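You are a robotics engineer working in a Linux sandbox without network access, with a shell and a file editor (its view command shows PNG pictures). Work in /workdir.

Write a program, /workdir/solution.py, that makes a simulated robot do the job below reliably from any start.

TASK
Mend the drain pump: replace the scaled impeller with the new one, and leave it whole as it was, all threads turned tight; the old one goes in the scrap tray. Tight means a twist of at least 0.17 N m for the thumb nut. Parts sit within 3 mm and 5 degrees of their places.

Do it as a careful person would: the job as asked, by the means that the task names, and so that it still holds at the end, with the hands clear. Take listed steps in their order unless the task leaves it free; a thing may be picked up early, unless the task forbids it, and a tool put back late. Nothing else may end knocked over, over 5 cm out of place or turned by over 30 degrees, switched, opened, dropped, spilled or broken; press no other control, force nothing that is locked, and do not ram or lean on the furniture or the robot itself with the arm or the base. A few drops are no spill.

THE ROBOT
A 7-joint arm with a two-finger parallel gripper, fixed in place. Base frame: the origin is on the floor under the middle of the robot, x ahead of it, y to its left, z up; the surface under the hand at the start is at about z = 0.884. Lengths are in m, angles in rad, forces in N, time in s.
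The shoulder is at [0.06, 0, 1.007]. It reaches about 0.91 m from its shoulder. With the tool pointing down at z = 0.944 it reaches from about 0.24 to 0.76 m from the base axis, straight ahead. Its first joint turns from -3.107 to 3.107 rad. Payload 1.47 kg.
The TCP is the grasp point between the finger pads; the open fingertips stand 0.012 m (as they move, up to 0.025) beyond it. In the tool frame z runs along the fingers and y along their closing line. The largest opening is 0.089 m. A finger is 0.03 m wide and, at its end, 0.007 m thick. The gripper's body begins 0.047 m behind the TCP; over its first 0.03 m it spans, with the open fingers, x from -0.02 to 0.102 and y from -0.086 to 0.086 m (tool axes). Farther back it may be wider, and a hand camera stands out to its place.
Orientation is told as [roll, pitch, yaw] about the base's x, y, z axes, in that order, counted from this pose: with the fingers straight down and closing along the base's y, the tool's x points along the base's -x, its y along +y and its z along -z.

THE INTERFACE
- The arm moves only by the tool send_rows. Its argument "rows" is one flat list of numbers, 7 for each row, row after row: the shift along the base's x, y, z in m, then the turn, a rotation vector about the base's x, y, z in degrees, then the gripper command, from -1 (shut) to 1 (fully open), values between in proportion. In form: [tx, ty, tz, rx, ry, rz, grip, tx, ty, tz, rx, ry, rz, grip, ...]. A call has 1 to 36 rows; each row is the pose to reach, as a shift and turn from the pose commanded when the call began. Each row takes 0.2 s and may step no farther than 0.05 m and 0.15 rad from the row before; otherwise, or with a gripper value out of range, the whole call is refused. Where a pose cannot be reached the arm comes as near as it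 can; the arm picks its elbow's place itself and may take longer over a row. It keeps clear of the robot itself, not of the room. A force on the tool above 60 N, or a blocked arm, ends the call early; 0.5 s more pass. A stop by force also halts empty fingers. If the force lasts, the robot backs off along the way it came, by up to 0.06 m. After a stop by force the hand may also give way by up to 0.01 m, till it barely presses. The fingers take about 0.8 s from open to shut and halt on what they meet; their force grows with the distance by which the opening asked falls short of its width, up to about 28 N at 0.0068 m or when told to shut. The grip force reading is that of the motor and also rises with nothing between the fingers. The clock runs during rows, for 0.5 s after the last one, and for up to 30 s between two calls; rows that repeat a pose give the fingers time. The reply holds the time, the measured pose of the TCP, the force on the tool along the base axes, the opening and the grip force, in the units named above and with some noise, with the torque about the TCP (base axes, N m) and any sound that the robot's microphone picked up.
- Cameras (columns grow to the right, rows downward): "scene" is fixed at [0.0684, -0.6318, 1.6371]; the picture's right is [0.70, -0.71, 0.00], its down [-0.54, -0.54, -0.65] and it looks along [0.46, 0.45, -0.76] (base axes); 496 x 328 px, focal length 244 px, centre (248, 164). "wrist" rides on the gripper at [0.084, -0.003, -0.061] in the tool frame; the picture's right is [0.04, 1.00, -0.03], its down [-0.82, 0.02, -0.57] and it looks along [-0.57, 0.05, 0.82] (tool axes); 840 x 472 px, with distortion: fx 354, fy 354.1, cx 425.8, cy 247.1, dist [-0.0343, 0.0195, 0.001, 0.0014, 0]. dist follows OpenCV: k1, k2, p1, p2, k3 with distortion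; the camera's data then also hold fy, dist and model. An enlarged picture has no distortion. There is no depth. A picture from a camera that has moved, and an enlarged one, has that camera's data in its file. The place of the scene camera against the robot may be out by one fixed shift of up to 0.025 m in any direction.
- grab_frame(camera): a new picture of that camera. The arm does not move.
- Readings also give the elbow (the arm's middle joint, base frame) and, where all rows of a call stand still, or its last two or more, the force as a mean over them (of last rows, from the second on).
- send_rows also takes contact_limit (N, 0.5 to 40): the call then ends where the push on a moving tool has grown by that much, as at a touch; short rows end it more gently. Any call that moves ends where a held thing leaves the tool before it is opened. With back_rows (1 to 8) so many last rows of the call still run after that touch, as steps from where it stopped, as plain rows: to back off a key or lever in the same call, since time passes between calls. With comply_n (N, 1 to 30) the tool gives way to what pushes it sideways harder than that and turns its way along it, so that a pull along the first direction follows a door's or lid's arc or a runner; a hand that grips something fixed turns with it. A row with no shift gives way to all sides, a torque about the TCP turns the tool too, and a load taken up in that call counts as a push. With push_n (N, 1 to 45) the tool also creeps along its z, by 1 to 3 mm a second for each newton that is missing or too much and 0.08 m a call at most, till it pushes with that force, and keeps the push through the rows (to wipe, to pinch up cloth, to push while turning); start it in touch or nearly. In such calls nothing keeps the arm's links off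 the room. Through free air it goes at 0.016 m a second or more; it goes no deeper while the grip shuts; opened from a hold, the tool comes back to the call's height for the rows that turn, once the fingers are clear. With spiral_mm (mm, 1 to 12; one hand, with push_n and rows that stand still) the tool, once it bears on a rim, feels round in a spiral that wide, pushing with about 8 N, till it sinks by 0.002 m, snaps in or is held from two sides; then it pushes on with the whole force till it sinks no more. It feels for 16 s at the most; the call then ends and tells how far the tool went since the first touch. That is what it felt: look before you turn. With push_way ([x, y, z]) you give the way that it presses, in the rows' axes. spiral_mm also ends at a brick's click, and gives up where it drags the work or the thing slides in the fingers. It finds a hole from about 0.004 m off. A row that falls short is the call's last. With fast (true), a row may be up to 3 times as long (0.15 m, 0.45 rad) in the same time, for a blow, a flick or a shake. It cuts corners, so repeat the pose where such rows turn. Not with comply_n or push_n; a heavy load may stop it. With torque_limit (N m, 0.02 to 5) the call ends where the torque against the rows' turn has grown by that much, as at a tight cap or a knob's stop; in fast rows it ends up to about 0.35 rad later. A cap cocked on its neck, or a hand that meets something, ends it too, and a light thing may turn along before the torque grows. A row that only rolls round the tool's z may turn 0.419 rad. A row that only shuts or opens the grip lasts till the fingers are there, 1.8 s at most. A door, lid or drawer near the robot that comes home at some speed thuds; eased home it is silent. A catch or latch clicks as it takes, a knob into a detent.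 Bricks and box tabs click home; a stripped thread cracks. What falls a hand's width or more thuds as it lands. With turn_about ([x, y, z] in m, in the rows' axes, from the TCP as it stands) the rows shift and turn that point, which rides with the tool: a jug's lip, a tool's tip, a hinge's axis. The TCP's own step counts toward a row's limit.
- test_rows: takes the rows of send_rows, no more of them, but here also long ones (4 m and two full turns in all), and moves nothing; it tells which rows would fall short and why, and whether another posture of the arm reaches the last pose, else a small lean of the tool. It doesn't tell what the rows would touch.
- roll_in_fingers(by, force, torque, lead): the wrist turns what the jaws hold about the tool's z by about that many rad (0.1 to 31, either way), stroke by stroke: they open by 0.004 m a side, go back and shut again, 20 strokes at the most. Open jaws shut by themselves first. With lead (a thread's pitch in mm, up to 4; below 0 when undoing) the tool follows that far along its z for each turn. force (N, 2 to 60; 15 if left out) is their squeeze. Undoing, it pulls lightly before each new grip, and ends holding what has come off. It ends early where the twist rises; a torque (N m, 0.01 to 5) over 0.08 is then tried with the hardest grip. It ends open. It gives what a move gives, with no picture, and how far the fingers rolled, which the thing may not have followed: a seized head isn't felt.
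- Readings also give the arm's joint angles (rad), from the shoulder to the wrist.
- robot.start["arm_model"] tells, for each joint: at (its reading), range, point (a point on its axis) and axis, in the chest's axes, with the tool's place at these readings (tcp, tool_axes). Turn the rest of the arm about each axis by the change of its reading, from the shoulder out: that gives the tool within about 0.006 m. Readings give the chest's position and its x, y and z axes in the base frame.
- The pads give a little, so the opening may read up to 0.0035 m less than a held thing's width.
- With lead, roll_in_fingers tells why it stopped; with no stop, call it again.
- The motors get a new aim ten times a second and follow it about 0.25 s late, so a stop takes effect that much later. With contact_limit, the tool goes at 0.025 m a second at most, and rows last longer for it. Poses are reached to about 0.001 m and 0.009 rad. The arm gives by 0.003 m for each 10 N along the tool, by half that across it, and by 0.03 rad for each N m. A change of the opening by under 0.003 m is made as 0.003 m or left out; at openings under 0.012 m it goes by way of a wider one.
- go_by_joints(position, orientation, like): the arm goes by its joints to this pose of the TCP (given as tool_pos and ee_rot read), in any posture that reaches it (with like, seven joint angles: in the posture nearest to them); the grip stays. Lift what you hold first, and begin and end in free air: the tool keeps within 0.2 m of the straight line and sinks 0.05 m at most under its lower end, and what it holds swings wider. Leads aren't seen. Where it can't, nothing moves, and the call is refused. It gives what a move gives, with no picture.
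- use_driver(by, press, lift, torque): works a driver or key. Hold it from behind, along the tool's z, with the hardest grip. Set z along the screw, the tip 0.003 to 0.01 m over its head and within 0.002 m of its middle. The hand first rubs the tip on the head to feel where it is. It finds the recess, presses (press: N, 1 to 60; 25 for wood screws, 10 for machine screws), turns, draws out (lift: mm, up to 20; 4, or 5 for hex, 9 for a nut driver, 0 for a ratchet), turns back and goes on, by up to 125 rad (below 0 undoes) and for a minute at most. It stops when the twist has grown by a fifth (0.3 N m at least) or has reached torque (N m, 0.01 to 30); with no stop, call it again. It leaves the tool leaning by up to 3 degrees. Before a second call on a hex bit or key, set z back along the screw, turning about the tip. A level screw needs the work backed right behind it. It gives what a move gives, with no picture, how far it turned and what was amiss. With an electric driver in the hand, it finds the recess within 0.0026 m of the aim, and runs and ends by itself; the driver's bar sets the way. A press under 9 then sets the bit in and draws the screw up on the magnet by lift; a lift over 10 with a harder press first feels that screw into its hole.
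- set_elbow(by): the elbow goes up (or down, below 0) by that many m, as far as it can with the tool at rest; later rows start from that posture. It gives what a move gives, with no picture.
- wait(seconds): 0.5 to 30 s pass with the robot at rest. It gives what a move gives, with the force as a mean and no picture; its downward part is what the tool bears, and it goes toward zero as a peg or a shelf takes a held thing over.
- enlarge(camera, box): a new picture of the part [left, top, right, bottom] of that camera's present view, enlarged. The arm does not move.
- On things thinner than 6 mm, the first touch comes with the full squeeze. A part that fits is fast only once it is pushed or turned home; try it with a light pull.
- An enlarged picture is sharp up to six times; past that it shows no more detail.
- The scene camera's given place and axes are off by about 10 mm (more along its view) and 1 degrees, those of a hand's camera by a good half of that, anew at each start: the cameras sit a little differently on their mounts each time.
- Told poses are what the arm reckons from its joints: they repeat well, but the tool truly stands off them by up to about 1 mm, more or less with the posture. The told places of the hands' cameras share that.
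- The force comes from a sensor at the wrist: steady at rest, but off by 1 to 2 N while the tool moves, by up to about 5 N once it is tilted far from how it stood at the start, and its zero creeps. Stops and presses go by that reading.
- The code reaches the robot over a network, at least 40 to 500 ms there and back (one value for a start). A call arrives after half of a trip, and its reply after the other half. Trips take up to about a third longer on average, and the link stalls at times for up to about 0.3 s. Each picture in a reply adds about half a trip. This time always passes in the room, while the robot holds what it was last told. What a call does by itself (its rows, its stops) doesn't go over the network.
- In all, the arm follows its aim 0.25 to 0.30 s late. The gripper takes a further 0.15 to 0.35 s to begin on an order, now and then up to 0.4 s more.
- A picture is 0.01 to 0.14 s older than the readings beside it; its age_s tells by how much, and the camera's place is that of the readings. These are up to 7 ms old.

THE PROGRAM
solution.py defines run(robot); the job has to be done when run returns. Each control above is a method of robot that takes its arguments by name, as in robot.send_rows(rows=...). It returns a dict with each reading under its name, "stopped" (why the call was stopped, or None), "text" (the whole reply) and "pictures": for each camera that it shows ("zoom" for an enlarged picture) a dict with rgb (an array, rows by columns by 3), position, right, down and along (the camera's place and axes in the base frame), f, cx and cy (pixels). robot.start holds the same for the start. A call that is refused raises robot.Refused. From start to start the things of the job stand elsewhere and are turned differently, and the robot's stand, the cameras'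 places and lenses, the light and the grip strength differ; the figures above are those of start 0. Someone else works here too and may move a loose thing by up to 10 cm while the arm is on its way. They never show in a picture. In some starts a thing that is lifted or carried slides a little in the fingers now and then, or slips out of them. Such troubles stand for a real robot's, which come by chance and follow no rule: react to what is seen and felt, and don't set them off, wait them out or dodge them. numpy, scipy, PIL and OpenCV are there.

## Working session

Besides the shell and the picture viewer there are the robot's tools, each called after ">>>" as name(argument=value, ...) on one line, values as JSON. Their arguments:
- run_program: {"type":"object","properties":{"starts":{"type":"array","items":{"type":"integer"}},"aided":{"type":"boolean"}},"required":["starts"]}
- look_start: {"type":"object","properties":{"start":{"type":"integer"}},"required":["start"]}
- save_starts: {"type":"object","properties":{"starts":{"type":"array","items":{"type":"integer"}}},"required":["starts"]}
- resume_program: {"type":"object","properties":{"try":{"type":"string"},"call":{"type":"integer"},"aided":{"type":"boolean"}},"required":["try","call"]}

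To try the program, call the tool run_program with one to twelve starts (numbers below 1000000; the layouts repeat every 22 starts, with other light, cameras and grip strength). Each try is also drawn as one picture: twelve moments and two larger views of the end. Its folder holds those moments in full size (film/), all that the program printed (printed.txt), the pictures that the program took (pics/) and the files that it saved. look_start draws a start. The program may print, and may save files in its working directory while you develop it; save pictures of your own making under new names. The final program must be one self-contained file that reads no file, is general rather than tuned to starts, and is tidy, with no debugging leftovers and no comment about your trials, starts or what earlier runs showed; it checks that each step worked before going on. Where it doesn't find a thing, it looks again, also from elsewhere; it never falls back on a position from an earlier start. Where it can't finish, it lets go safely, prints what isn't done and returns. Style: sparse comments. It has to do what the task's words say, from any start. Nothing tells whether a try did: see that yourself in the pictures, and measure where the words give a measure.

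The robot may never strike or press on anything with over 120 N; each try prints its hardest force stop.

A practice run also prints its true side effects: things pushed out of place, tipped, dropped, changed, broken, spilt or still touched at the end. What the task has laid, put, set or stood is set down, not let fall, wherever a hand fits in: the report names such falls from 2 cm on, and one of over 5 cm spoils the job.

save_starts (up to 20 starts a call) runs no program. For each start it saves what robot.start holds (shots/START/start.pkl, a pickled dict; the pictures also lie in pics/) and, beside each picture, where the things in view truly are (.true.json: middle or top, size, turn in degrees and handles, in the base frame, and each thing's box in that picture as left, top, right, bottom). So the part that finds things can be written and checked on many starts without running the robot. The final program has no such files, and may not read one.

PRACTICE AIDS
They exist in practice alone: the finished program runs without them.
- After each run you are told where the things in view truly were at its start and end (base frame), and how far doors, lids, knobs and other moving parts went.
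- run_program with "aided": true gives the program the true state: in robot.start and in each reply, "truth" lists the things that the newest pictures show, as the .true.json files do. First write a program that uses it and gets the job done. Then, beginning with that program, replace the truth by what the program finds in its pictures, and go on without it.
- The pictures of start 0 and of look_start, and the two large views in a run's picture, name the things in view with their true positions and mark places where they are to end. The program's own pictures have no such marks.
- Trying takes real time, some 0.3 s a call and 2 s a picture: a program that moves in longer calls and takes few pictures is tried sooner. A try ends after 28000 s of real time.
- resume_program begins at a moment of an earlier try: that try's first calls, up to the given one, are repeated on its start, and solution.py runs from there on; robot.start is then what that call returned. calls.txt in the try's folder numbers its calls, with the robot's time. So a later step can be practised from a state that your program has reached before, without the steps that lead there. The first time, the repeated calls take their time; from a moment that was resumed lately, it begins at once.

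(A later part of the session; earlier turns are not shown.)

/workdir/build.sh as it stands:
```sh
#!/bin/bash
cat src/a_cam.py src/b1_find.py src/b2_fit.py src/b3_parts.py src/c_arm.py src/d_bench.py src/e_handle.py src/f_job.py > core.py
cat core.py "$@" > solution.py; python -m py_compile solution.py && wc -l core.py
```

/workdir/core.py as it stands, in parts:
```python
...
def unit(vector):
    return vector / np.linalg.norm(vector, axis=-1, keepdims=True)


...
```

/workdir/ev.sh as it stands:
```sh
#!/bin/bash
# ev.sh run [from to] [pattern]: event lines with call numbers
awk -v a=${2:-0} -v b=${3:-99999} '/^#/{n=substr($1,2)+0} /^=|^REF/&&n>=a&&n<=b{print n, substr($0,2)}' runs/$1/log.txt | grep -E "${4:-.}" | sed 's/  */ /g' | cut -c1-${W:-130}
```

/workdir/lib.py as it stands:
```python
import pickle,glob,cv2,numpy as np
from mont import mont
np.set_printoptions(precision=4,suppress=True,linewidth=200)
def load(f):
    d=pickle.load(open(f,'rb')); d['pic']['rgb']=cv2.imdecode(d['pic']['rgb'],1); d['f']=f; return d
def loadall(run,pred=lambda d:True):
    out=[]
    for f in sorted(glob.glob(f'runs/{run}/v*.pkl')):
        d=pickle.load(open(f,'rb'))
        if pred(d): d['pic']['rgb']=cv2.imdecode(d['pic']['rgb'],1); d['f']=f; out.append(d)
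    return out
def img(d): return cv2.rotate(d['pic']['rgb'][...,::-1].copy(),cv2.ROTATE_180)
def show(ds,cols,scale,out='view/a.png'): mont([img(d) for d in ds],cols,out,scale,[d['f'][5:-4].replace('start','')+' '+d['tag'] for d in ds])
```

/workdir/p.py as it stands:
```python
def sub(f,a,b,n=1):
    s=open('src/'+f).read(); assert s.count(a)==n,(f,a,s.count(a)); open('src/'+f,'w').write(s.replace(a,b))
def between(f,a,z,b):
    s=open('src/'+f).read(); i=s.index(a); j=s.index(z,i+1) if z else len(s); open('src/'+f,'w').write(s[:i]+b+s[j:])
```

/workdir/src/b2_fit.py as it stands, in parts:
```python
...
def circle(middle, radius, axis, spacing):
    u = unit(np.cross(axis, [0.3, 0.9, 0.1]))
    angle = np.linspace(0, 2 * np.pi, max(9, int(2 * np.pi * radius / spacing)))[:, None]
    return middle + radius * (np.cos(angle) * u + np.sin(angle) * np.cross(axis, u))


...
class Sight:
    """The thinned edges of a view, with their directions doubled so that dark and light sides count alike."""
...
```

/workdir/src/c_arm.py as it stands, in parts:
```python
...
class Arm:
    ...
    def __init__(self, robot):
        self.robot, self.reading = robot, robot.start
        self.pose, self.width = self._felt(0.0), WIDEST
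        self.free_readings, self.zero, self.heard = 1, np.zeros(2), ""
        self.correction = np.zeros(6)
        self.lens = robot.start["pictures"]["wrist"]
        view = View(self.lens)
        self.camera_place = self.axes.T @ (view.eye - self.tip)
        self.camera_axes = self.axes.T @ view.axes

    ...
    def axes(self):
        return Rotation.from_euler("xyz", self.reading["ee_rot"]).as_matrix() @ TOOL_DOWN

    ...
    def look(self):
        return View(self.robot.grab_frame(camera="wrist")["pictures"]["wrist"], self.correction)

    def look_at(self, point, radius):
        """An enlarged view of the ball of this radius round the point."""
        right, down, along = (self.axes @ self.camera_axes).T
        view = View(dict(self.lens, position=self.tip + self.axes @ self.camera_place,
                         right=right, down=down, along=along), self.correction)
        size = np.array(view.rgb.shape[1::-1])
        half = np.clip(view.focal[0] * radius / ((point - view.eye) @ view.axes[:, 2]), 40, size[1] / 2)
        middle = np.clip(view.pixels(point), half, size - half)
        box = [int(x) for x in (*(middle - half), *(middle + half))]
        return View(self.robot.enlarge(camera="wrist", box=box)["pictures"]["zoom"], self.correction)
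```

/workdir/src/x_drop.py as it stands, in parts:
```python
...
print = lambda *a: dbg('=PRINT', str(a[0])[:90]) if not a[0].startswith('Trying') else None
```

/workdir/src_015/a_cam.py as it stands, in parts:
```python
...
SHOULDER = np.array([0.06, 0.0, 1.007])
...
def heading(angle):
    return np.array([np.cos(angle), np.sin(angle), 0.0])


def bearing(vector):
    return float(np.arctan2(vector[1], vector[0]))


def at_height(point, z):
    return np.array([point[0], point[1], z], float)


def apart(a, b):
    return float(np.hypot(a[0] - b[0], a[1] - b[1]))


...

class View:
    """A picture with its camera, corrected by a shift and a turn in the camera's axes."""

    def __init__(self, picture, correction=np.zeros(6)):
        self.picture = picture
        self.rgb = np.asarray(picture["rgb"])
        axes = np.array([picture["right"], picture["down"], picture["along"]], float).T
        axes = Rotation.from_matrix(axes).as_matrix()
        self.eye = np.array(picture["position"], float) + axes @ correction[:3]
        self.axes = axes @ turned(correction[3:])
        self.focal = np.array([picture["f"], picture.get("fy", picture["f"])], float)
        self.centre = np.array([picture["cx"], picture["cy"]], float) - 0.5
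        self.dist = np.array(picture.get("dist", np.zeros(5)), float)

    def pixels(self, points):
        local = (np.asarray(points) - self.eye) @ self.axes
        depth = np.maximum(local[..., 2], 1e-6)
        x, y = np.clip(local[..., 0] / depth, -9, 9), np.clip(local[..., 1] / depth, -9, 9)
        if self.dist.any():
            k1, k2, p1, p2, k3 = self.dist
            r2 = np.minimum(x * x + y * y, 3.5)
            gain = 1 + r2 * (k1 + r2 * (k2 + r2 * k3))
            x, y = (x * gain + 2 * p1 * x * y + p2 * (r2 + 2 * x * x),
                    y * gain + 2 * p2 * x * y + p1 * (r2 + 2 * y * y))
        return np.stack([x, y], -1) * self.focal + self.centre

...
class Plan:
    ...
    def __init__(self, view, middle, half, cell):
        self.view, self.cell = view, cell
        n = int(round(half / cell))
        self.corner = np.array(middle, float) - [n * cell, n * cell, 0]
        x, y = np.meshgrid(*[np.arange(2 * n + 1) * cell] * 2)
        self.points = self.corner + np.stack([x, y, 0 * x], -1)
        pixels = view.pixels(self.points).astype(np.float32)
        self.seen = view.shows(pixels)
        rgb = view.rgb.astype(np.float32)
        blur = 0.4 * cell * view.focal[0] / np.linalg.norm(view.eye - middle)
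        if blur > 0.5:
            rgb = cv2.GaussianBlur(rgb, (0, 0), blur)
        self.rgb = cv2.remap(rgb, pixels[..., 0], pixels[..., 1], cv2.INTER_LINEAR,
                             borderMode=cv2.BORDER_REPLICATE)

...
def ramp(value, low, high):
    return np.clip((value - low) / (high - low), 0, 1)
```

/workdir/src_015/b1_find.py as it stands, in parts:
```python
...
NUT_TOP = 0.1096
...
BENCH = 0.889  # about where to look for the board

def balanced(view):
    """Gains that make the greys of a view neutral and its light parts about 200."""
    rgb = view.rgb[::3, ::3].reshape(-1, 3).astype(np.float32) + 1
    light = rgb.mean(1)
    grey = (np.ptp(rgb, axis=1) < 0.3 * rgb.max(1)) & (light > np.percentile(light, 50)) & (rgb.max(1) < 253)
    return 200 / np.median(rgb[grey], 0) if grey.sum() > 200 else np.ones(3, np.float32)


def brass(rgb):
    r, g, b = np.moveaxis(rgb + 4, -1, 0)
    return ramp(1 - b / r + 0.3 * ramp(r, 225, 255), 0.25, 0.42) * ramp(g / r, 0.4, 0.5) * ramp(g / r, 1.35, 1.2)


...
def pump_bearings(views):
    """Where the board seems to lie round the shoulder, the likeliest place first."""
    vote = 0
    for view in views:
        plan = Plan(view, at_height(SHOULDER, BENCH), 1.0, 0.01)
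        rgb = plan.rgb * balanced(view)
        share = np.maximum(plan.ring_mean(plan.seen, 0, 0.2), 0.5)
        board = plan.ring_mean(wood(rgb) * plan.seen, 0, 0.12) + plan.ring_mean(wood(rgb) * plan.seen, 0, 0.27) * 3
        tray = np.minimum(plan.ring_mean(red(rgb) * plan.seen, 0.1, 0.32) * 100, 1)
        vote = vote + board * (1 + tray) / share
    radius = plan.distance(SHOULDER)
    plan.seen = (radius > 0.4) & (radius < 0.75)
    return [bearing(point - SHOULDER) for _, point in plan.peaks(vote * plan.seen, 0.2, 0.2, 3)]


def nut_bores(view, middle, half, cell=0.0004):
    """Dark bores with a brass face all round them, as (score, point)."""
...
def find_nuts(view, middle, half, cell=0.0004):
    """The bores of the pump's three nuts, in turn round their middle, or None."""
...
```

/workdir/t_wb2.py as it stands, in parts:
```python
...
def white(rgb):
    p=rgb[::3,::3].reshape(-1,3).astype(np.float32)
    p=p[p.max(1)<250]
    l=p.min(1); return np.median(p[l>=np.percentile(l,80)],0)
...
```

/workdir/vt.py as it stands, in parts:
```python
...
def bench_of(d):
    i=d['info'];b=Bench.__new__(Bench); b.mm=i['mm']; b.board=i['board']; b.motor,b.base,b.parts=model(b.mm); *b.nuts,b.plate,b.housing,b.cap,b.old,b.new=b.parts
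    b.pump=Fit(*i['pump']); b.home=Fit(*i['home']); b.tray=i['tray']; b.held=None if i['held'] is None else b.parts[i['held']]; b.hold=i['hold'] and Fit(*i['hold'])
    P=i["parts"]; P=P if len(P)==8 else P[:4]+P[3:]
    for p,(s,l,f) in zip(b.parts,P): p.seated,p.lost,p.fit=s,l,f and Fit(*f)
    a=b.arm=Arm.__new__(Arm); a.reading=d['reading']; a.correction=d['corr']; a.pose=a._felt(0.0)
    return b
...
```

View /workdir/view/a.png

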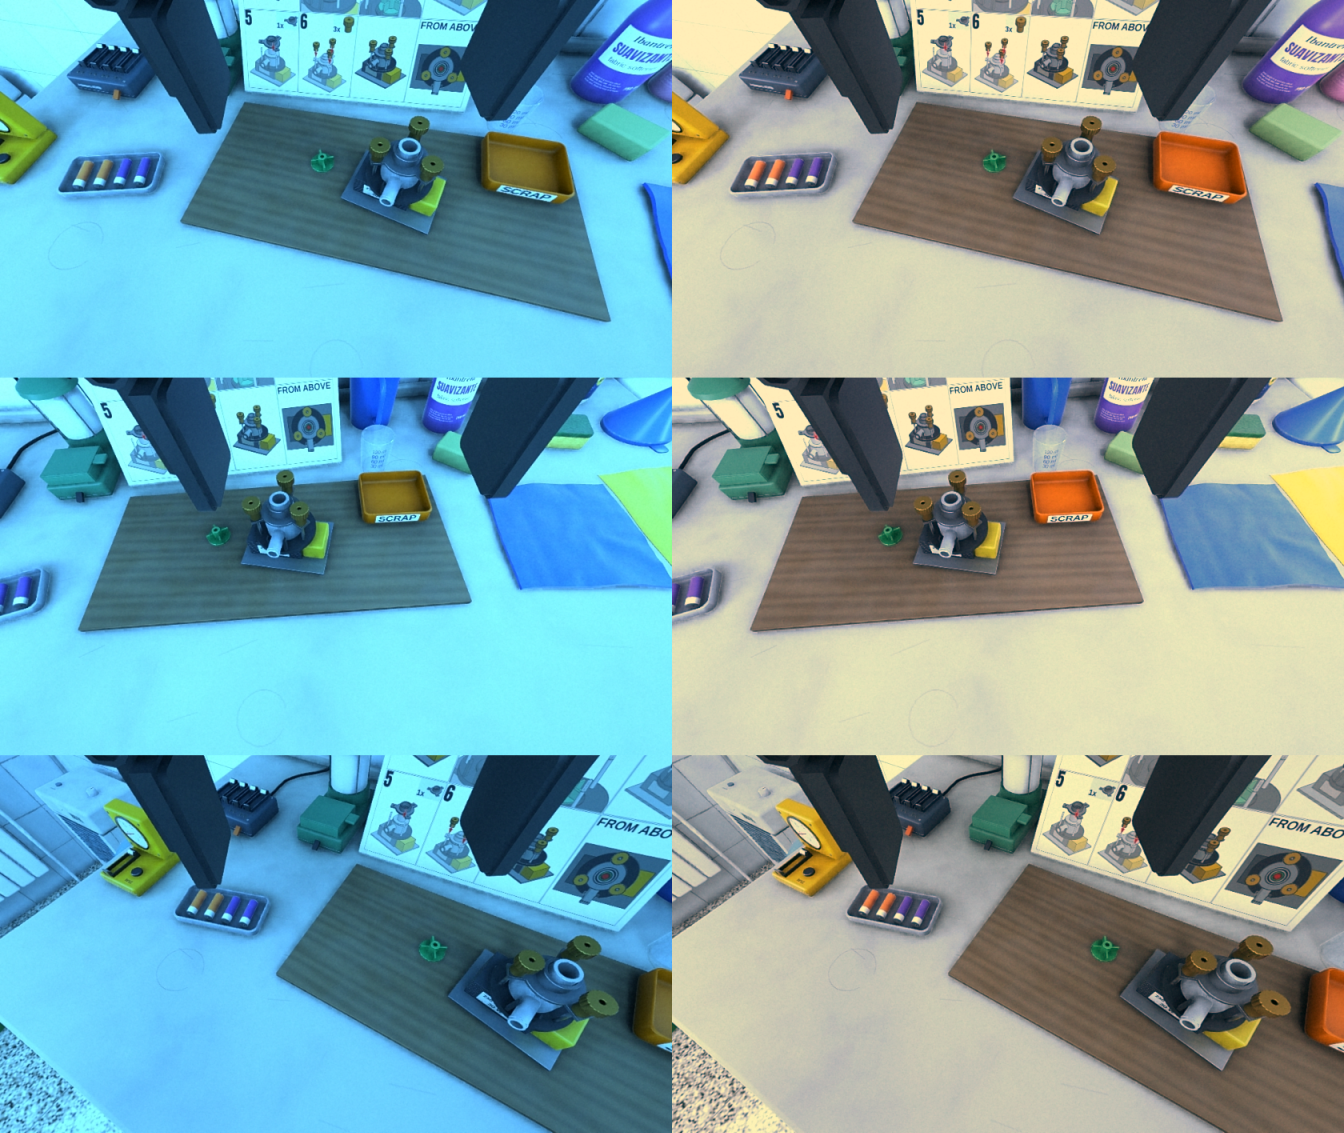

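```bash
cd /workdir && cp -r src src_016 && cat > e1.py <<'E'
from p import *
sub('a_cam.py','''    def __init__(self, picture, correction=np.zeros(6)):
        self.picture = picture
        self.rgb = np.asarray(picture["rgb"])
''','''    def __init__(self, picture, correction=np.zeros(6), white=None):
        self.picture = picture
        self.rgb = np.asarray(picture["rgb"])
        self.white = white_of(self.rgb) if white is None else white
''')
sub('a_cam.py','''class View:
''','''def white_of(rgb):
    """The colour of the lightest parts of a picture that are not burnt out."""
    rgb = rgb[::3, ::3].reshape(-1, 3).astype(np.float32) + 1
    light = rgb.min(1) * (rgb.max(1) < 251)
    return np.median(rgb[light >= np.percentile(light, 85)], 0)


class View:
''')
sub('a_cam.py','''    def pixels(self, points):
''','''    def balanced(self):
        return self.rgb * (self.white.mean() / self.white)

    def pixels(self, points):
''')
sub('a_cam.py','''        rgb = view.rgb.astype(np.float32)
        blur''','''        rgb = view.balanced()
        blur''')
between('b1_find.py','def balanced(view):','def brass','')
sub('b1_find.py','ramp(r, 225, 255)','ramp(r, 210, 245)')
sub('b1_find.py','rgb = plan.rgb * balanced(view)','rgb = plan.rgb * 200 / view.white.mean()')
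sub('c_arm.py','''        self.correction = np.zeros(6)
''','''        self.correction, self.white = np.zeros(6), None
''')
sub('c_arm.py','["pictures"]["wrist"], self.correction)','["pictures"]["wrist"], self.correction, self.white)')
sub('c_arm.py','["pictures"]["zoom"], self.correction)','["pictures"]["zoom"], self.correction, self.white)')
E
python e1.py && ./build.sh && cat > t_wb3.py <<'E'
from vt import *
import pickle,os,json,glob
S=sorted(int(s) for s in os.listdir('shots'))
out=[]
for s in S:
    d=pickle.load(open(f'shots/{s}/start.pkl','rb'))
    T=json.load(open(f'shots/{s}/pics/000_scene.true.json')); T2=json.load(open(f'shots/{s}/pics/000_wrist.true.json'))
    T=(T if isinstance(T,list) else T['things'])+(T2 if isinstance(T2,list) else T2['things'])
    c=[t for t in T if 'pump' in t['name']]
    c=c[0].get('centre') if c else None
    b=pump_bearings([View(p) for p in d['pictures'].values()])
    t=bearing(np.array(c)-SHOULDER) if c else np.nan
    out.append('%d:%.2f/%.2f%s'%(s,t,apart(c,SHOULDER) if c else 0,[round(x-t,2) for x in b]))
print(' '.join(out))
for r in sorted(glob.glob('runs/01[3-6]*')):
    d=load(sorted(glob.glob(r+'/v*.pkl'))[0]); v=View(d['pic'])
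    az=bearing(d['tip']-SHOULDER)
    m=at_height(SHOULDER + 0.6 * heading(az), BENCH + NUT_TOP)
    print(r[5:],v.white,[round(s,2) for s,_ in nut_bores(v,m,0.22,0.0008)][:5],find_nuts(v,m,0.22,0.0008) is not None)
E
python t_wb3.py
```

```text
1607 core.py
0:-0.85/0.53[0.0, 1.72, 3.23] 1:-1.14/0.60[-0.03, 1.67] 2:-1.16/0.54[-0.05, 1.73, 3.14] 3:1.10/0.61[0.16, -1.64, -2.43] 4:-0.70/0.55[-0.04] 5:-1.06/0.59[0.02, 2.48] 6:-0.82/0.62[0.0, 2.09, 1.37] 7:-0.42/0.56[0.02] 8:-0.41/0.53[-0.07, 2.53, 1.46] 9:-0.09/0.59[-0.04, 0.9, -1.61] 10:0.09/0.54[0.23, 2.07] 11:-0.28/0.60[-0.02, 1.83] 12:-0.71/0.60[-0.0, 1.56] 13:-0.85/0.57[0.25, 1.6, 3.87] 14:-0.74/0.59[0.03, 1.49, -2.24] 15:-0.22/0.61[-0.03] 16:-0.59/0.56[-0.01, 1.42] 17:-0.45/0.55[-0.07, 2.1, 1.39] 18:-0.73/0.55[-0.02] 19:-0.94/0.58[0.02, -1.8] 20:-0.78/0.62[-0.08, 3.68, 1.97] 21:-0.77/0.60[0.05, 1.04, 1.7] 23:-1.14/0.60[0.21, 1.64, -1.87] 25:1.10/0.61[-0.02, -2.21] 28:-0.82/0.62[-0.03, 1.4, 3.91] 32:0.09/0.54[0.23, 2.4, -2.57] 37:-0.22/0.61[-0.07] 42:-0.78/0.62[-0.01, -2.2, 3.11] 50:-0.82/0.62[-0.14, 1.3] 51:-0.42/0.56[0.2, 2.95, -1.93] 64:-0.78/0.62[-0.07, 1.93, 3.82] 100:-0.71/0.60[0.03, 1.38, -1.92] 101:-0.85/0.57[0.04, 1.7, 0.99] 102:-0.74/0.59[0.02, 1.27, 2.15] 103:-0.22/0.61[-0.01, 1.36] 104:-0.59/0.56[-0.0, 1.36, 2.08] 105:-0.45/0.55[-0.01, 2.46, 1.32] 106:-0.73/0.55[-0.03, 1.9] 107:-0.94/0.58[-0.0, -1.87, 1.54] 108:-0.78/0.62[-0.0, 1.39] 109:-0.77/0.60[0.17, 3.07, 1.74] 110:-0.85/0.53[0.0, 3.22, 1.61] 111:-1.14/0.60[0.2, 1.86, -1.78] 112:-1.16/0.54[-0.02, 2.4] 113:1.10/0.61[-0.01, 1.99, -2.84] 114:-0.70/0.55[-0.06, 1.42, 2.74] 115:-1.06/0.59[0.02, 1.61] 116:-0.82/0.62[0.16, 1.25, -2.13] 117:-0.42/0.56[-0.0, 1.02, 1.76] 118:-0.41/0.53[-0.04]
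013_start10 [202. 192. 181.] [0.79, 0.76, 0.74] True
013_start14 [233. 236. 218.] [0.51, 0.44, 0.43] True
013_start17 [207. 189. 164.] [0.67, 0.65, 0.57] True
013_start6 [232. 246. 227.] [0.69, 0.67, 0.42] True
014_start39 [215. 217. 212.] [0.76, 0.76, 0.71] True
014_start44 [230. 210. 205.] [0.81, 0.77, 0.71, 0.21] True
014_start45 [222. 219. 195.] [0.54, 0.5, 0.46] True
014_start46 [223. 227. 212.] [0.74, 0.7, 0.67] True
014_start47 [200. 217. 204.] [0.59, 0.53, 0.47] True
014_start48 [213. 214. 200.] [0.71, 0.71, 0.68, 0.21] True
014_start49 [206. 211. 204.] [0.46, 0.45, 0.32] True
014_start72 [201. 194. 166.] [0.55, 0.5, 0.43, 0.21] True
015_start39 [215. 217. 212.] [0.79, 0.76, 0.71] True
015_start44 [230. 210. 205.] [0.81, 0.8, 0.72] True
015_start45 [223. 219. 196.] [0.55, 0.51, 0.48] True
015_start46 [223. 227. 211.] [0.74, 0.7, 0.69] True
015_start47 [200. 217. 204.] [0.59, 0.53, 0.47] True
015_start48 [213. 214. 200.] [0.69, 0.69, 0.68, 0.21] True
015_start49 [206. 211. 204.] [0.46, 0.45, 0.32] True
015_start72 [201. 194. 166.] [0.57, 0.49, 0.4] True
016_start51 [ 77. 147. 191.] [0.81, 0.79, 0.78, 0.37, 0.36] True
016_start52 [221. 206. 203.] [0.79, 0.77, 0.7, 0.32] True
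016_start53 [170. 187. 162.] [0.76, 0.74, 0.64] True
016_start55 [232. 220. 191.] [0.67, 0.66, 0.58] True
016_start56 [219. 243. 239.] [0.66, 0.61, 0.59] True
016_start57 [206. 215. 211.] [0.65, 0.61, 0.47] True
016_start59 [227. 227. 204.] [0.65, 0.64, 0.61] True
016_start60 [220. 218. 212.] [0.76, 0.75, 0.66] True
```

```bash
cd /workdir && cat > t_q.py <<'E'
from vt import *
import pickle,glob,sys
for r in sorted(glob.glob('runs/01[56]*')):
    print(r); last=None
    for f in sorted(glob.glob(r+'/v*.pkl')):
        d=pickle.load(open(f,'rb')); q=np.array(d['reading']['joint angles']); b=bearing(d['tip']-SHOULDER)
        bad=abs(q[0]-b)>0.9
        s='  %s %-22s q0-b %.2f q %s out %.2f z %.2f elb %.2f'%(f[-8:-4],d['tag'][:22],q[0]-b,q.round(1),apart(d['tip'],SHOULDER),d['tip'][2],d['reading']['elbow'][2])
        if bad and (last is None or not last[0]): print(last[1]); print(s)
        elif last and last[0] and not bad: print(s,'<<')
        last=(bad,s)
E
python t_q.py | sed 's/  */ /g' | tail -70; grep -c "go_by_joints" runs/01[56]*/log.txt | tr '\n' ' '
```

```text
 1051 confirm<set_down q0-b -1.02 q [-1.7 -0.3 0.9 2.3 0.3 1.1 -0.2] out 0.41 z 0.93 elb 1.30
 1061 survey q0-b -0.18 q [-0.9 -0.3 0.1 1.7 0. 1.8 2.7] out 0.37 z 1.17 elb 1.30 <<
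 1081 confirm<set_down q0-b 0.71 q [-0.2 0.3 -0.8 1.6 0.2 1.4 -1.2] out 0.54 z 1.01 elb 1.28
 1083 confirm<pick q0-b 1.09 q [ 0.1 0.7 -1.4 1.7 0.7 1.3 2. ] out 0.54 z 0.94 elb 1.23
 1090 inspect<insert q0-b 0.17 q [-0.5 0.7 -0.4 0.8 0.2 1.6 -2.7] out 0.64 z 1.02 elb 1.20 <<
 1175 inspect<insert q0-b -0.41 q [-1.1 0.9 1. 0.8 -0.7 1.7 -2.3] out 0.64 z 1.02 elb 1.18
 1182 confirm<set_down q0-b -1.01 q [-2. 0.5 1.2 1.7 -0.5 1.3 -2.2] out 0.54 z 0.95 elb 1.26
 1184 check_pump<over_shaft q0-b -0.38 q [-1.1 0.5 0.6 1.2 -0.3 1.5 1.3] out 0.61 z 1.01 elb 1.23 <<
 1217 inspect<insert q0-b -0.45 q [-1.2 0.9 1.2 0.8 -0.9 1.8 -2.3] out 0.64 z 1.02 elb 1.17
 1224 confirm<set_down q0-b -0.99 q [-1.5 0.7 1.3 1.6 -0.7 1.4 -1.1] out 0.56 z 0.95 elb 1.22
 1226 check_pump<over_shaft q0-b -0.48 q [-1.2 0.6 0.8 1.2 -0.4 1.5 1.3] out 0.61 z 1.01 elb 1.23 <<
 1238 check_pump<over_shaft q0-b -0.32 q [-1. 0.6 0.7 0.8 -0.4 1.8 0.2] out 0.61 z 1.08 elb 1.22
 1240 views<check_pump q0-b -1.27 q [-1.8 0.1 1.4 1.6 -0.1 1.5 -2.3] out 0.49 z 1.08 elb 1.30
 1243 views<check_pump q0-b -0.45 q [-1.5 0.3 0.6 1.3 -0.2 1.6 1.8] out 0.56 z 1.08 elb 1.27 <<
runs/016_start57
 0150 glimpse<seek q0-b -0.48 q [-1.4 0.7 1. 0.9 -0.6 1.8 1.6] out 0.60 z 1.08 elb 1.21
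 0152 cross_check<seek q0-b -1.02 q [-2.2 -0.5 0.8 2.2 0.4 1.4 2. ] out 0.38 z 1.01 elb 1.28
 0154 cross_check<seek q0-b -0.84 q [-1.8 0.5 1.1 1.4 -0.4 1.5 2.6] out 0.55 z 1.04 elb 1.26 <<
 0159 glimpse<seek q0-b -0.62 q [-1.5 0.8 1.4 1. -0.8 1.9 0.4] out 0.59 z 1.08 elb 1.20
 0161 cross_check<seek q0-b -1.86 q [-3. 0.7 2.2 2.1 -0.6 1.5 2.8] out 0.38 z 1.01 elb 1.25
 0163 cross_check<seek q0-b -0.85 q [-1.8 0.6 1.3 1.3 -0.6 1.6 2.3] out 0.56 z 1.04 elb 1.23 <<
 0163 cross_check<seek q0-b -0.85 q [-1.8 0.6 1.3 1.3 -0.6 1.6 2.3] out 0.56 z 1.04 elb 1.23
 0165 views<seek q0-b -1.07 q [-1.7 1.1 2.1 1.6 -1.1 2.1 -1.7] out 0.47 z 1.08 elb 1.16
 0174 cross_check<seek q0-b -0.86 q [-1.8 0.7 1.3 1.3 -0.6 1.6 2.3] out 0.56 z 1.04 elb 1.23 <<
 0174 cross_check<seek q0-b -0.86 q [-1.8 0.7 1.3 1.3 -0.6 1.6 2.3] out 0.56 z 1.04 elb 1.23
 0176 views<seek q0-b -0.94 q [-2.1 0.6 1.4 1.3 -0.6 1.7 2. ] out 0.54 z 1.08 elb 1.25
 0185 cross_check<seek q0-b -0.72 q [-1.7 0.8 1.4 1.1 -0.8 1.7 1.5] out 0.59 z 1.04 elb 1.21 <<
 0185 cross_check<seek q0-b -0.72 q [-1.7 0.8 1.4 1.1 -0.8 1.7 1.5] out 0.59 z 1.04 elb 1.21
 0187 views<seek q0-b -1.16 q [-2. 0.8 1.8 1.5 -0.8 1.8 0.6] out 0.49 z 1.08 elb 1.22
 0191 cross_check<seek q0-b -0.84 q [-1.8 0.6 1.3 1.3 -0.6 1.6 2.3] out 0.56 z 1.04 elb 1.24 <<
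 0252 cross_check<seek q0-b -0.48 q [-1.4 0.5 0.7 1.2 -0.3 1.6 1.3] out 0.59 z 1.04 elb 1.24
 0254 views<seek q0-b -0.92 q [-1.8 0.1 1. 1.6 -0.1 1.5 0.1] out 0.49 z 1.08 elb 1.30
 0258 cross_check<seek q0-b -0.53 q [-1.5 0.4 0.7 1.3 -0.2 1.5 2.1] out 0.56 z 1.04 elb 1.26 <<
 0305 cross_check<seek q0-b -0.48 q [-1.4 0.6 0.8 1.1 -0.4 1.5 1.8] out 0.61 z 1.01 elb 1.22
 0307 views<seek q0-b -1.29 q [-2. 0.8 1.9 1.6 -0.7 1.8 -1.9] out 0.47 z 1.08 elb 1.23
 0316 cross_check<seek q0-b -0.86 q [-1.8 0.6 1.3 1.3 -0.6 1.6 2.3] out 0.56 z 1.04 elb 1.23 <<
 0316 cross_check<seek q0-b -0.86 q [-1.8 0.6 1.3 1.3 -0.6 1.6 2.3] out 0.56 z 1.04 elb 1.23
 0318 views<seek q0-b -0.94 q [-2.1 0.6 1.4 1.3 -0.6 1.7 2. ] out 0.54 z 1.08 elb 1.25
 0324 cross_check<seek q0-b -0.72 q [-1.7 0.8 1.3 1.1 -0.8 1.7 1.5] out 0.59 z 1.04 elb 1.21 <<
 0326 cross_check<seek q0-b -0.72 q [-1.7 0.8 1.3 1.1 -0.8 1.7 1.5] out 0.59 z 1.04 elb 1.21
 0328 views<seek q0-b -1.16 q [-2. 0.8 1.8 1.5 -0.8 1.8 0.6] out 0.49 z 1.08 elb 1.22
 0332 cross_check<seek q0-b -0.84 q [-1.8 0.6 1.3 1.3 -0.6 1.6 2.3] out 0.56 z 1.04 elb 1.24 <<
 0448 glimpse<seek q0-b -0.61 q [-1.5 0.8 1.3 1. -0.8 1.8 0.3] out 0.59 z 1.08 elb 1.21
 0450 cross_check<seek q0-b -1.88 q [-3.1 0.7 2.2 2.1 -0.6 1.5 2.8] out 0.38 z 1.01 elb 1.25
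 0452 cross_check<seek q0-b -0.83 q [-1.8 0.6 1.3 1.3 -0.6 1.6 2.3] out 0.56 z 1.04 elb 1.24 <<
 0452 cross_check<seek q0-b -0.83 q [-1.8 0.6 1.3 1.3 -0.6 1.6 2.3] out 0.56 z 1.04 elb 1.24
 0454 views<seek q0-b -1.07 q [-1.7 1.1 2.1 1.6 -1.1 2.1 -1.7] out 0.47 z 1.08 elb 1.16
 0463 cross_check<seek q0-b -0.86 q [-1.8 0.6 1.3 1.3 -0.6 1.6 2.3] out 0.56 z 1.04 elb 1.23 <<
 0463 cross_check<seek q0-b -0.86 q [-1.8 0.6 1.3 1.3 -0.6 1.6 2.3] out 0.56 z 1.04 elb 1.23
 0465 views<seek q0-b -0.94 q [-2.1 0.6 1.4 1.3 -0.6 1.7 2. ] out 0.54 z 1.08 elb 1.25
 0471 cross_check<seek q0-b -0.73 q [-1.7 0.8 1.3 1.1 -0.8 1.7 1.5] out 0.59 z 1.04 elb 1.21 <<
 0473 cross_check<seek q0-b -0.73 q [-1.7 0.8 1.3 1.1 -0.8 1.7 1.5] out 0.59 z 1.04 elb 1.21
 0475 views<seek q0-b -1.16 q [-2. 0.8 1.8 1.5 -0.8 1.8 0.6] out 0.49 z 1.08 elb 1.22
 0479 cross_check<seek q0-b -0.84 q [-1.8 0.6 1.3 1.3 -0.6 1.6 2.3] out 0.56 z 1.04 elb 1.24 <<
 0543 cross_check<seek q0-b -0.49 q [-1.4 0.5 0.7 1.2 -0.3 1.6 1.3] out 0.59 z 1.04 elb 1.24
 0545 views<seek q0-b -0.95 q [-1.8 0.1 1. 1.6 -0.1 1.5 0.1] out 0.49 z 1.08 elb 1.30
 0549 cross_check<seek q0-b -0.50 q [-1.5 0.4 0.7 1.3 -0.2 1.5 2.1] out 0.56 z 1.04 elb 1.26 <<
 0549 cross_check<seek q0-b -0.50 q [-1.5 0.4 0.7 1.3 -0.2 1.5 2.1] out 0.56 z 1.04 elb 1.26
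 0551 cross_check<seek q0-b -0.91 q [-1.7 0.7 1.4 1.4 -0.7 1.6 -1.5] out 0.56 z 1.03 elb 1.22
 0555 survey q0-b -0.09 q [-0.9 -0.3 0.1 1.7 0. 1.8 2.7] out 0.35 z 1.17 elb 1.30 <<
 0613 cross_check<seek q0-b -0.57 q [-1.5 0.6 0.9 1.2 -0.4 1.6 1.4] out 0.59 z 1.04 elb 1.24
 0615 views<seek q0-b -1.24 q [-2.1 0.2 1.4 1.6 -0.2 1.5 0.2] out 0.49 z 1.08 elb 1.29
 0619 cross_check<seek q0-b -0.62 q [-1.6 0.4 0.8 1.3 -0.3 1.5 2.1] out 0.56 z 1.04 elb 1.26 <<
runs/016_start59
 0475 survey q0-b 0.27 q [ 0. -0.3 -0.2 1.7 -0.1 1.7 2.8] out 0.37 z 1.17 elb 1.30
 0477 confirm<pick q0-b 1.46 q [ 0.9 -0.8 -1.2 2.2 -0.7 1.3 -1.9] out 0.41 z 0.93 elb 1.23
 0497 survey q0-b -0.15 q [-0.4 -0.3 0.1 1.7 0. 1.8 2.7] out 0.37 z 1.17 elb 1.30 <<
runs/016_start60
 0075 inspect<lift_clear q0-b -0.48 q [-1.1 0.7 0.8 1.1 -0.5 1.6 -2.4] out 0.62 z 1.02 elb 1.22
 0079 survey q0-b -2.11 q [-2.7 -1.2 0.6 1.6 0.9 2.4 1.7] out 0.34 z 1.17 elb 1.15
runs/015_start39/log.txt:7 runs/015_start44/log.txt:4 runs/015_start45/log.txt:7 runs/015_start46/log.txt:6 runs/015_start47/log.txt:5 runs/015_start48/log.txt:6 runs/015_start49/log.txt:7 runs/015_start72/log.txt:8 runs/016_start51/log.txt:5 runs/016_start52/log.txt:4 runs/016_start53/log.txt:3 runs/016_start55/log.txt:1 runs/016_start56/log.txt:10 runs/016_start57/log.txt:8 runs/016_start59/log.txt:6 runs/016_start60/log.txt:1 
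```

```bash
cd /workdir && grep -E "^#(78|8[0-3]) " runs/016_start60/log.txt | cut -c1-330; grep -E "^#(526) " runs/016_start59/log.txt | cut -c1-300; W=110 ./ev.sh 016_start59 520 530; W=110 ./ev.sh 016_start56 940 1300 "DROP|TROUBLE|CROSS|STEP|INSERTED" | head -50
```

```text
#78 t164 travel<withdraw  {'fast': True} p 342.9 -186.6 1168.4 r -0.002 0.002 -0.19 M 0.2 0.3 -0.0 Tz 0.01 o 88.8 g0 q 0.6 1.67
#80 t166 travel<withdraw  {'fast': True} p 342.4 -186.7 1168.6 r -0.002 0.002 -0.19 M -0.0 0.1 -0.1 Tz 0.01 o 88.8 g0 q 0.6 1.67
#81 grab_frame views<seek
#82 enlarge glimpse<seek
#83 enlarge glimpse<seek
#526 t1000 travel<set_down  {'fast': True} p 493.6 -44.3 991.5 r 0.012 1.150 1.97 F -0.8 0.4 -0.1 Tz 0.09 o 0.0 g22 q 0.5 2.15 heard: thud
520 CONFIRM thumb nut True 0.66 [493.9 -274.1 897.1] y-79.1 t76.6 floor 6.8
525 HOLD thumb nut 0.57 [-28.1 0.1 -5.7] y-141.3 t86.0
525 DROP thumb nut at [-120 -124 134]
526 TROUBLE the hand stopped on its way: None
944 INSERTED clamp pla [ 0.4 0.1 -0.9]
951 STEP _screw thumb nut
961 DROP thumb nut at [1 -41 138]
962 TROUBLE the thumb nut has left the fingers
975 CROSS thumb nut 0.32 [486.6 -425.1 935.9] y-0.0 t0.0 at [-3 -41 58] true d[-1 0 -1] t0
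985 CROSS thumb nut 0.22 [666.8 -512.5 922.9] y-2.3 t67.0 at [195 32 37] true d[-193 90 20] t0
987 CROSS thumb nut 0.27 [460.8 -453.1 924.2] y40.1 t77.4 at [-1 -66 36] true d[16 19 21] t0
992 CROSS thumb nut 0.68 [485.8 -425.0 934.6] y-0.0 t0.0 at [-4 -41 57] true d[0 0 0] t0
994 TROUBLE the thumb nut is not where it was
1008 CROSS thumb nut 0.32 [486.4 -424.9 935.8] y0.0 t0.0 at [-4 -41 58] true d[0 0 -1] t0
1018 CROSS thumb nut 0.27 [689.5 -504.0 931.5] y-160.1 t78.6 at [189 35 43] true d[-191 84 14] t0
1020 CROSS thumb nut 0.43 [515.6 -402.7 965.5] y-0.4 t8.6 at [0 -2 88] true d[-31 -24 -31] t0
1028 TROUBLE the hand stopped on its way: stopped in row 6: the held thing left the tool; the commanded pose i
1037 CROSS thumb nut 0.53 [415.3 -466.8 897.3] y-140.0 t76.0 at [-24 -133 10] true d[-1 0 0] t76
1057 TROUBLE the thumb nut has left the fingers
1066 CROSS thumb nut 0.60 [371.3 -234.9 888.2] y-140.0 t75.6 at [-221 -2 1] true d[-1 1 0] t76
1121 TROUBLE the pump is not to be seen
1163 TROUBLE the pump is not to be seen
1205 TROUBLE the pump is not to be seen
1247 TROUBLE the pump has shifted
```

```bash
cd /workdir && cat > t_col.py <<'E'
from vt import *
import pickle,glob,collections
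def sil(v,shape,fit):
    m=np.zeros(v.rgb.shape[:2],np.uint8)
    for a,b,r in shape.rods:
        p=np.concatenate([circle(e,r,unit(b-a),0.003) for e in (a,b)])
        cv2.fillConvexPoly(m,cv2.convexHull(v.pixels(fit.foot+p@fit.axes.T).astype(np.int32)),1)
    return m>0
R=collections.defaultdict(list); crops=collections.defaultdict(list)
for r in sorted(glob.glob('runs/01[56]*')):
    fs=sorted(glob.glob(r+'/v*.pkl')); white=View(load(fs[0])['pic']).white; done=set()
    for f in fs:
        d=pickle.load(open(f,'rb'))
        if d['tag']!='confirm<set_down': continue
        d=load(f); b=bench_of(d); v=View(d['pic'],d['corr'],white)
        p=min((p for p in b.parts if p.fit is not None and not p.seated),key=lambda p:apart(p.fit.foot,d['tip']))
        m=sil(v,p.shape,p.fit)&(Sight(v,p.fit.foot,b.arm.fingers).hidden==0)
        if m.sum()<50: continue
        rgb=v.balanced(); c=p.colour(rgb.astype(np.float32))
        R[p.name].append(round(float(c[m].mean()),2))
        if p.name not in done:
            done.add(p.name); crops[p.name].append(cv2.resize(cv2.rotate(np.clip(rgb[...,::-1],0,255).astype(np.uint8),cv2.ROTATE_180),(110,110),interpolation=cv2.INTER_AREA))
for k,v in R.items(): print(k,sorted(v))
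cv2.imwrite('view/a.png',np.vstack([np.hstack((v+[v[0]*0]*12)[:12]) for v in crops.values()]))
E
python t_col.py
```

```text
thumb nut [0.07, 0.19, 0.2, 0.26, 0.27, 0.34, 0.38, 0.39, 0.39, 0.4, 0.4, 0.41, 0.41, 0.42, 0.46, 0.46, 0.48, 0.56, 0.67, 0.69, 0.69, 0.7, 0.71, 0.73, 0.75, 0.75, 0.77, 0.8, 0.8, 0.81, 0.83, 0.84, 0.84, 0.86, 0.88, 0.89, 0.89, 0.89, 0.91, 0.92, 0.92, 0.93, 0.93, 0.94, 0.95]
clamp plate [0.54, 0.7, 0.89, 0.89, 0.89, 0.9, 0.94, 0.96, 0.96, 0.97, 0.99]
shaft cap [0.87, 0.87, 0.88, 0.9, 0.92, 0.92, 0.94, 0.95, 0.95, 0.96, 0.96, 0.97, 0.97, 0.97, 0.98, 0.99]
scaled impeller [0.01, 0.02, 0.03, 0.05, 0.05, 0.06, 0.08, 0.09, 0.1]
new impeller [0.98, 0.98, 1.0]
pump housing [0.43, 0.44, 0.59, 0.68, 0.89]
```

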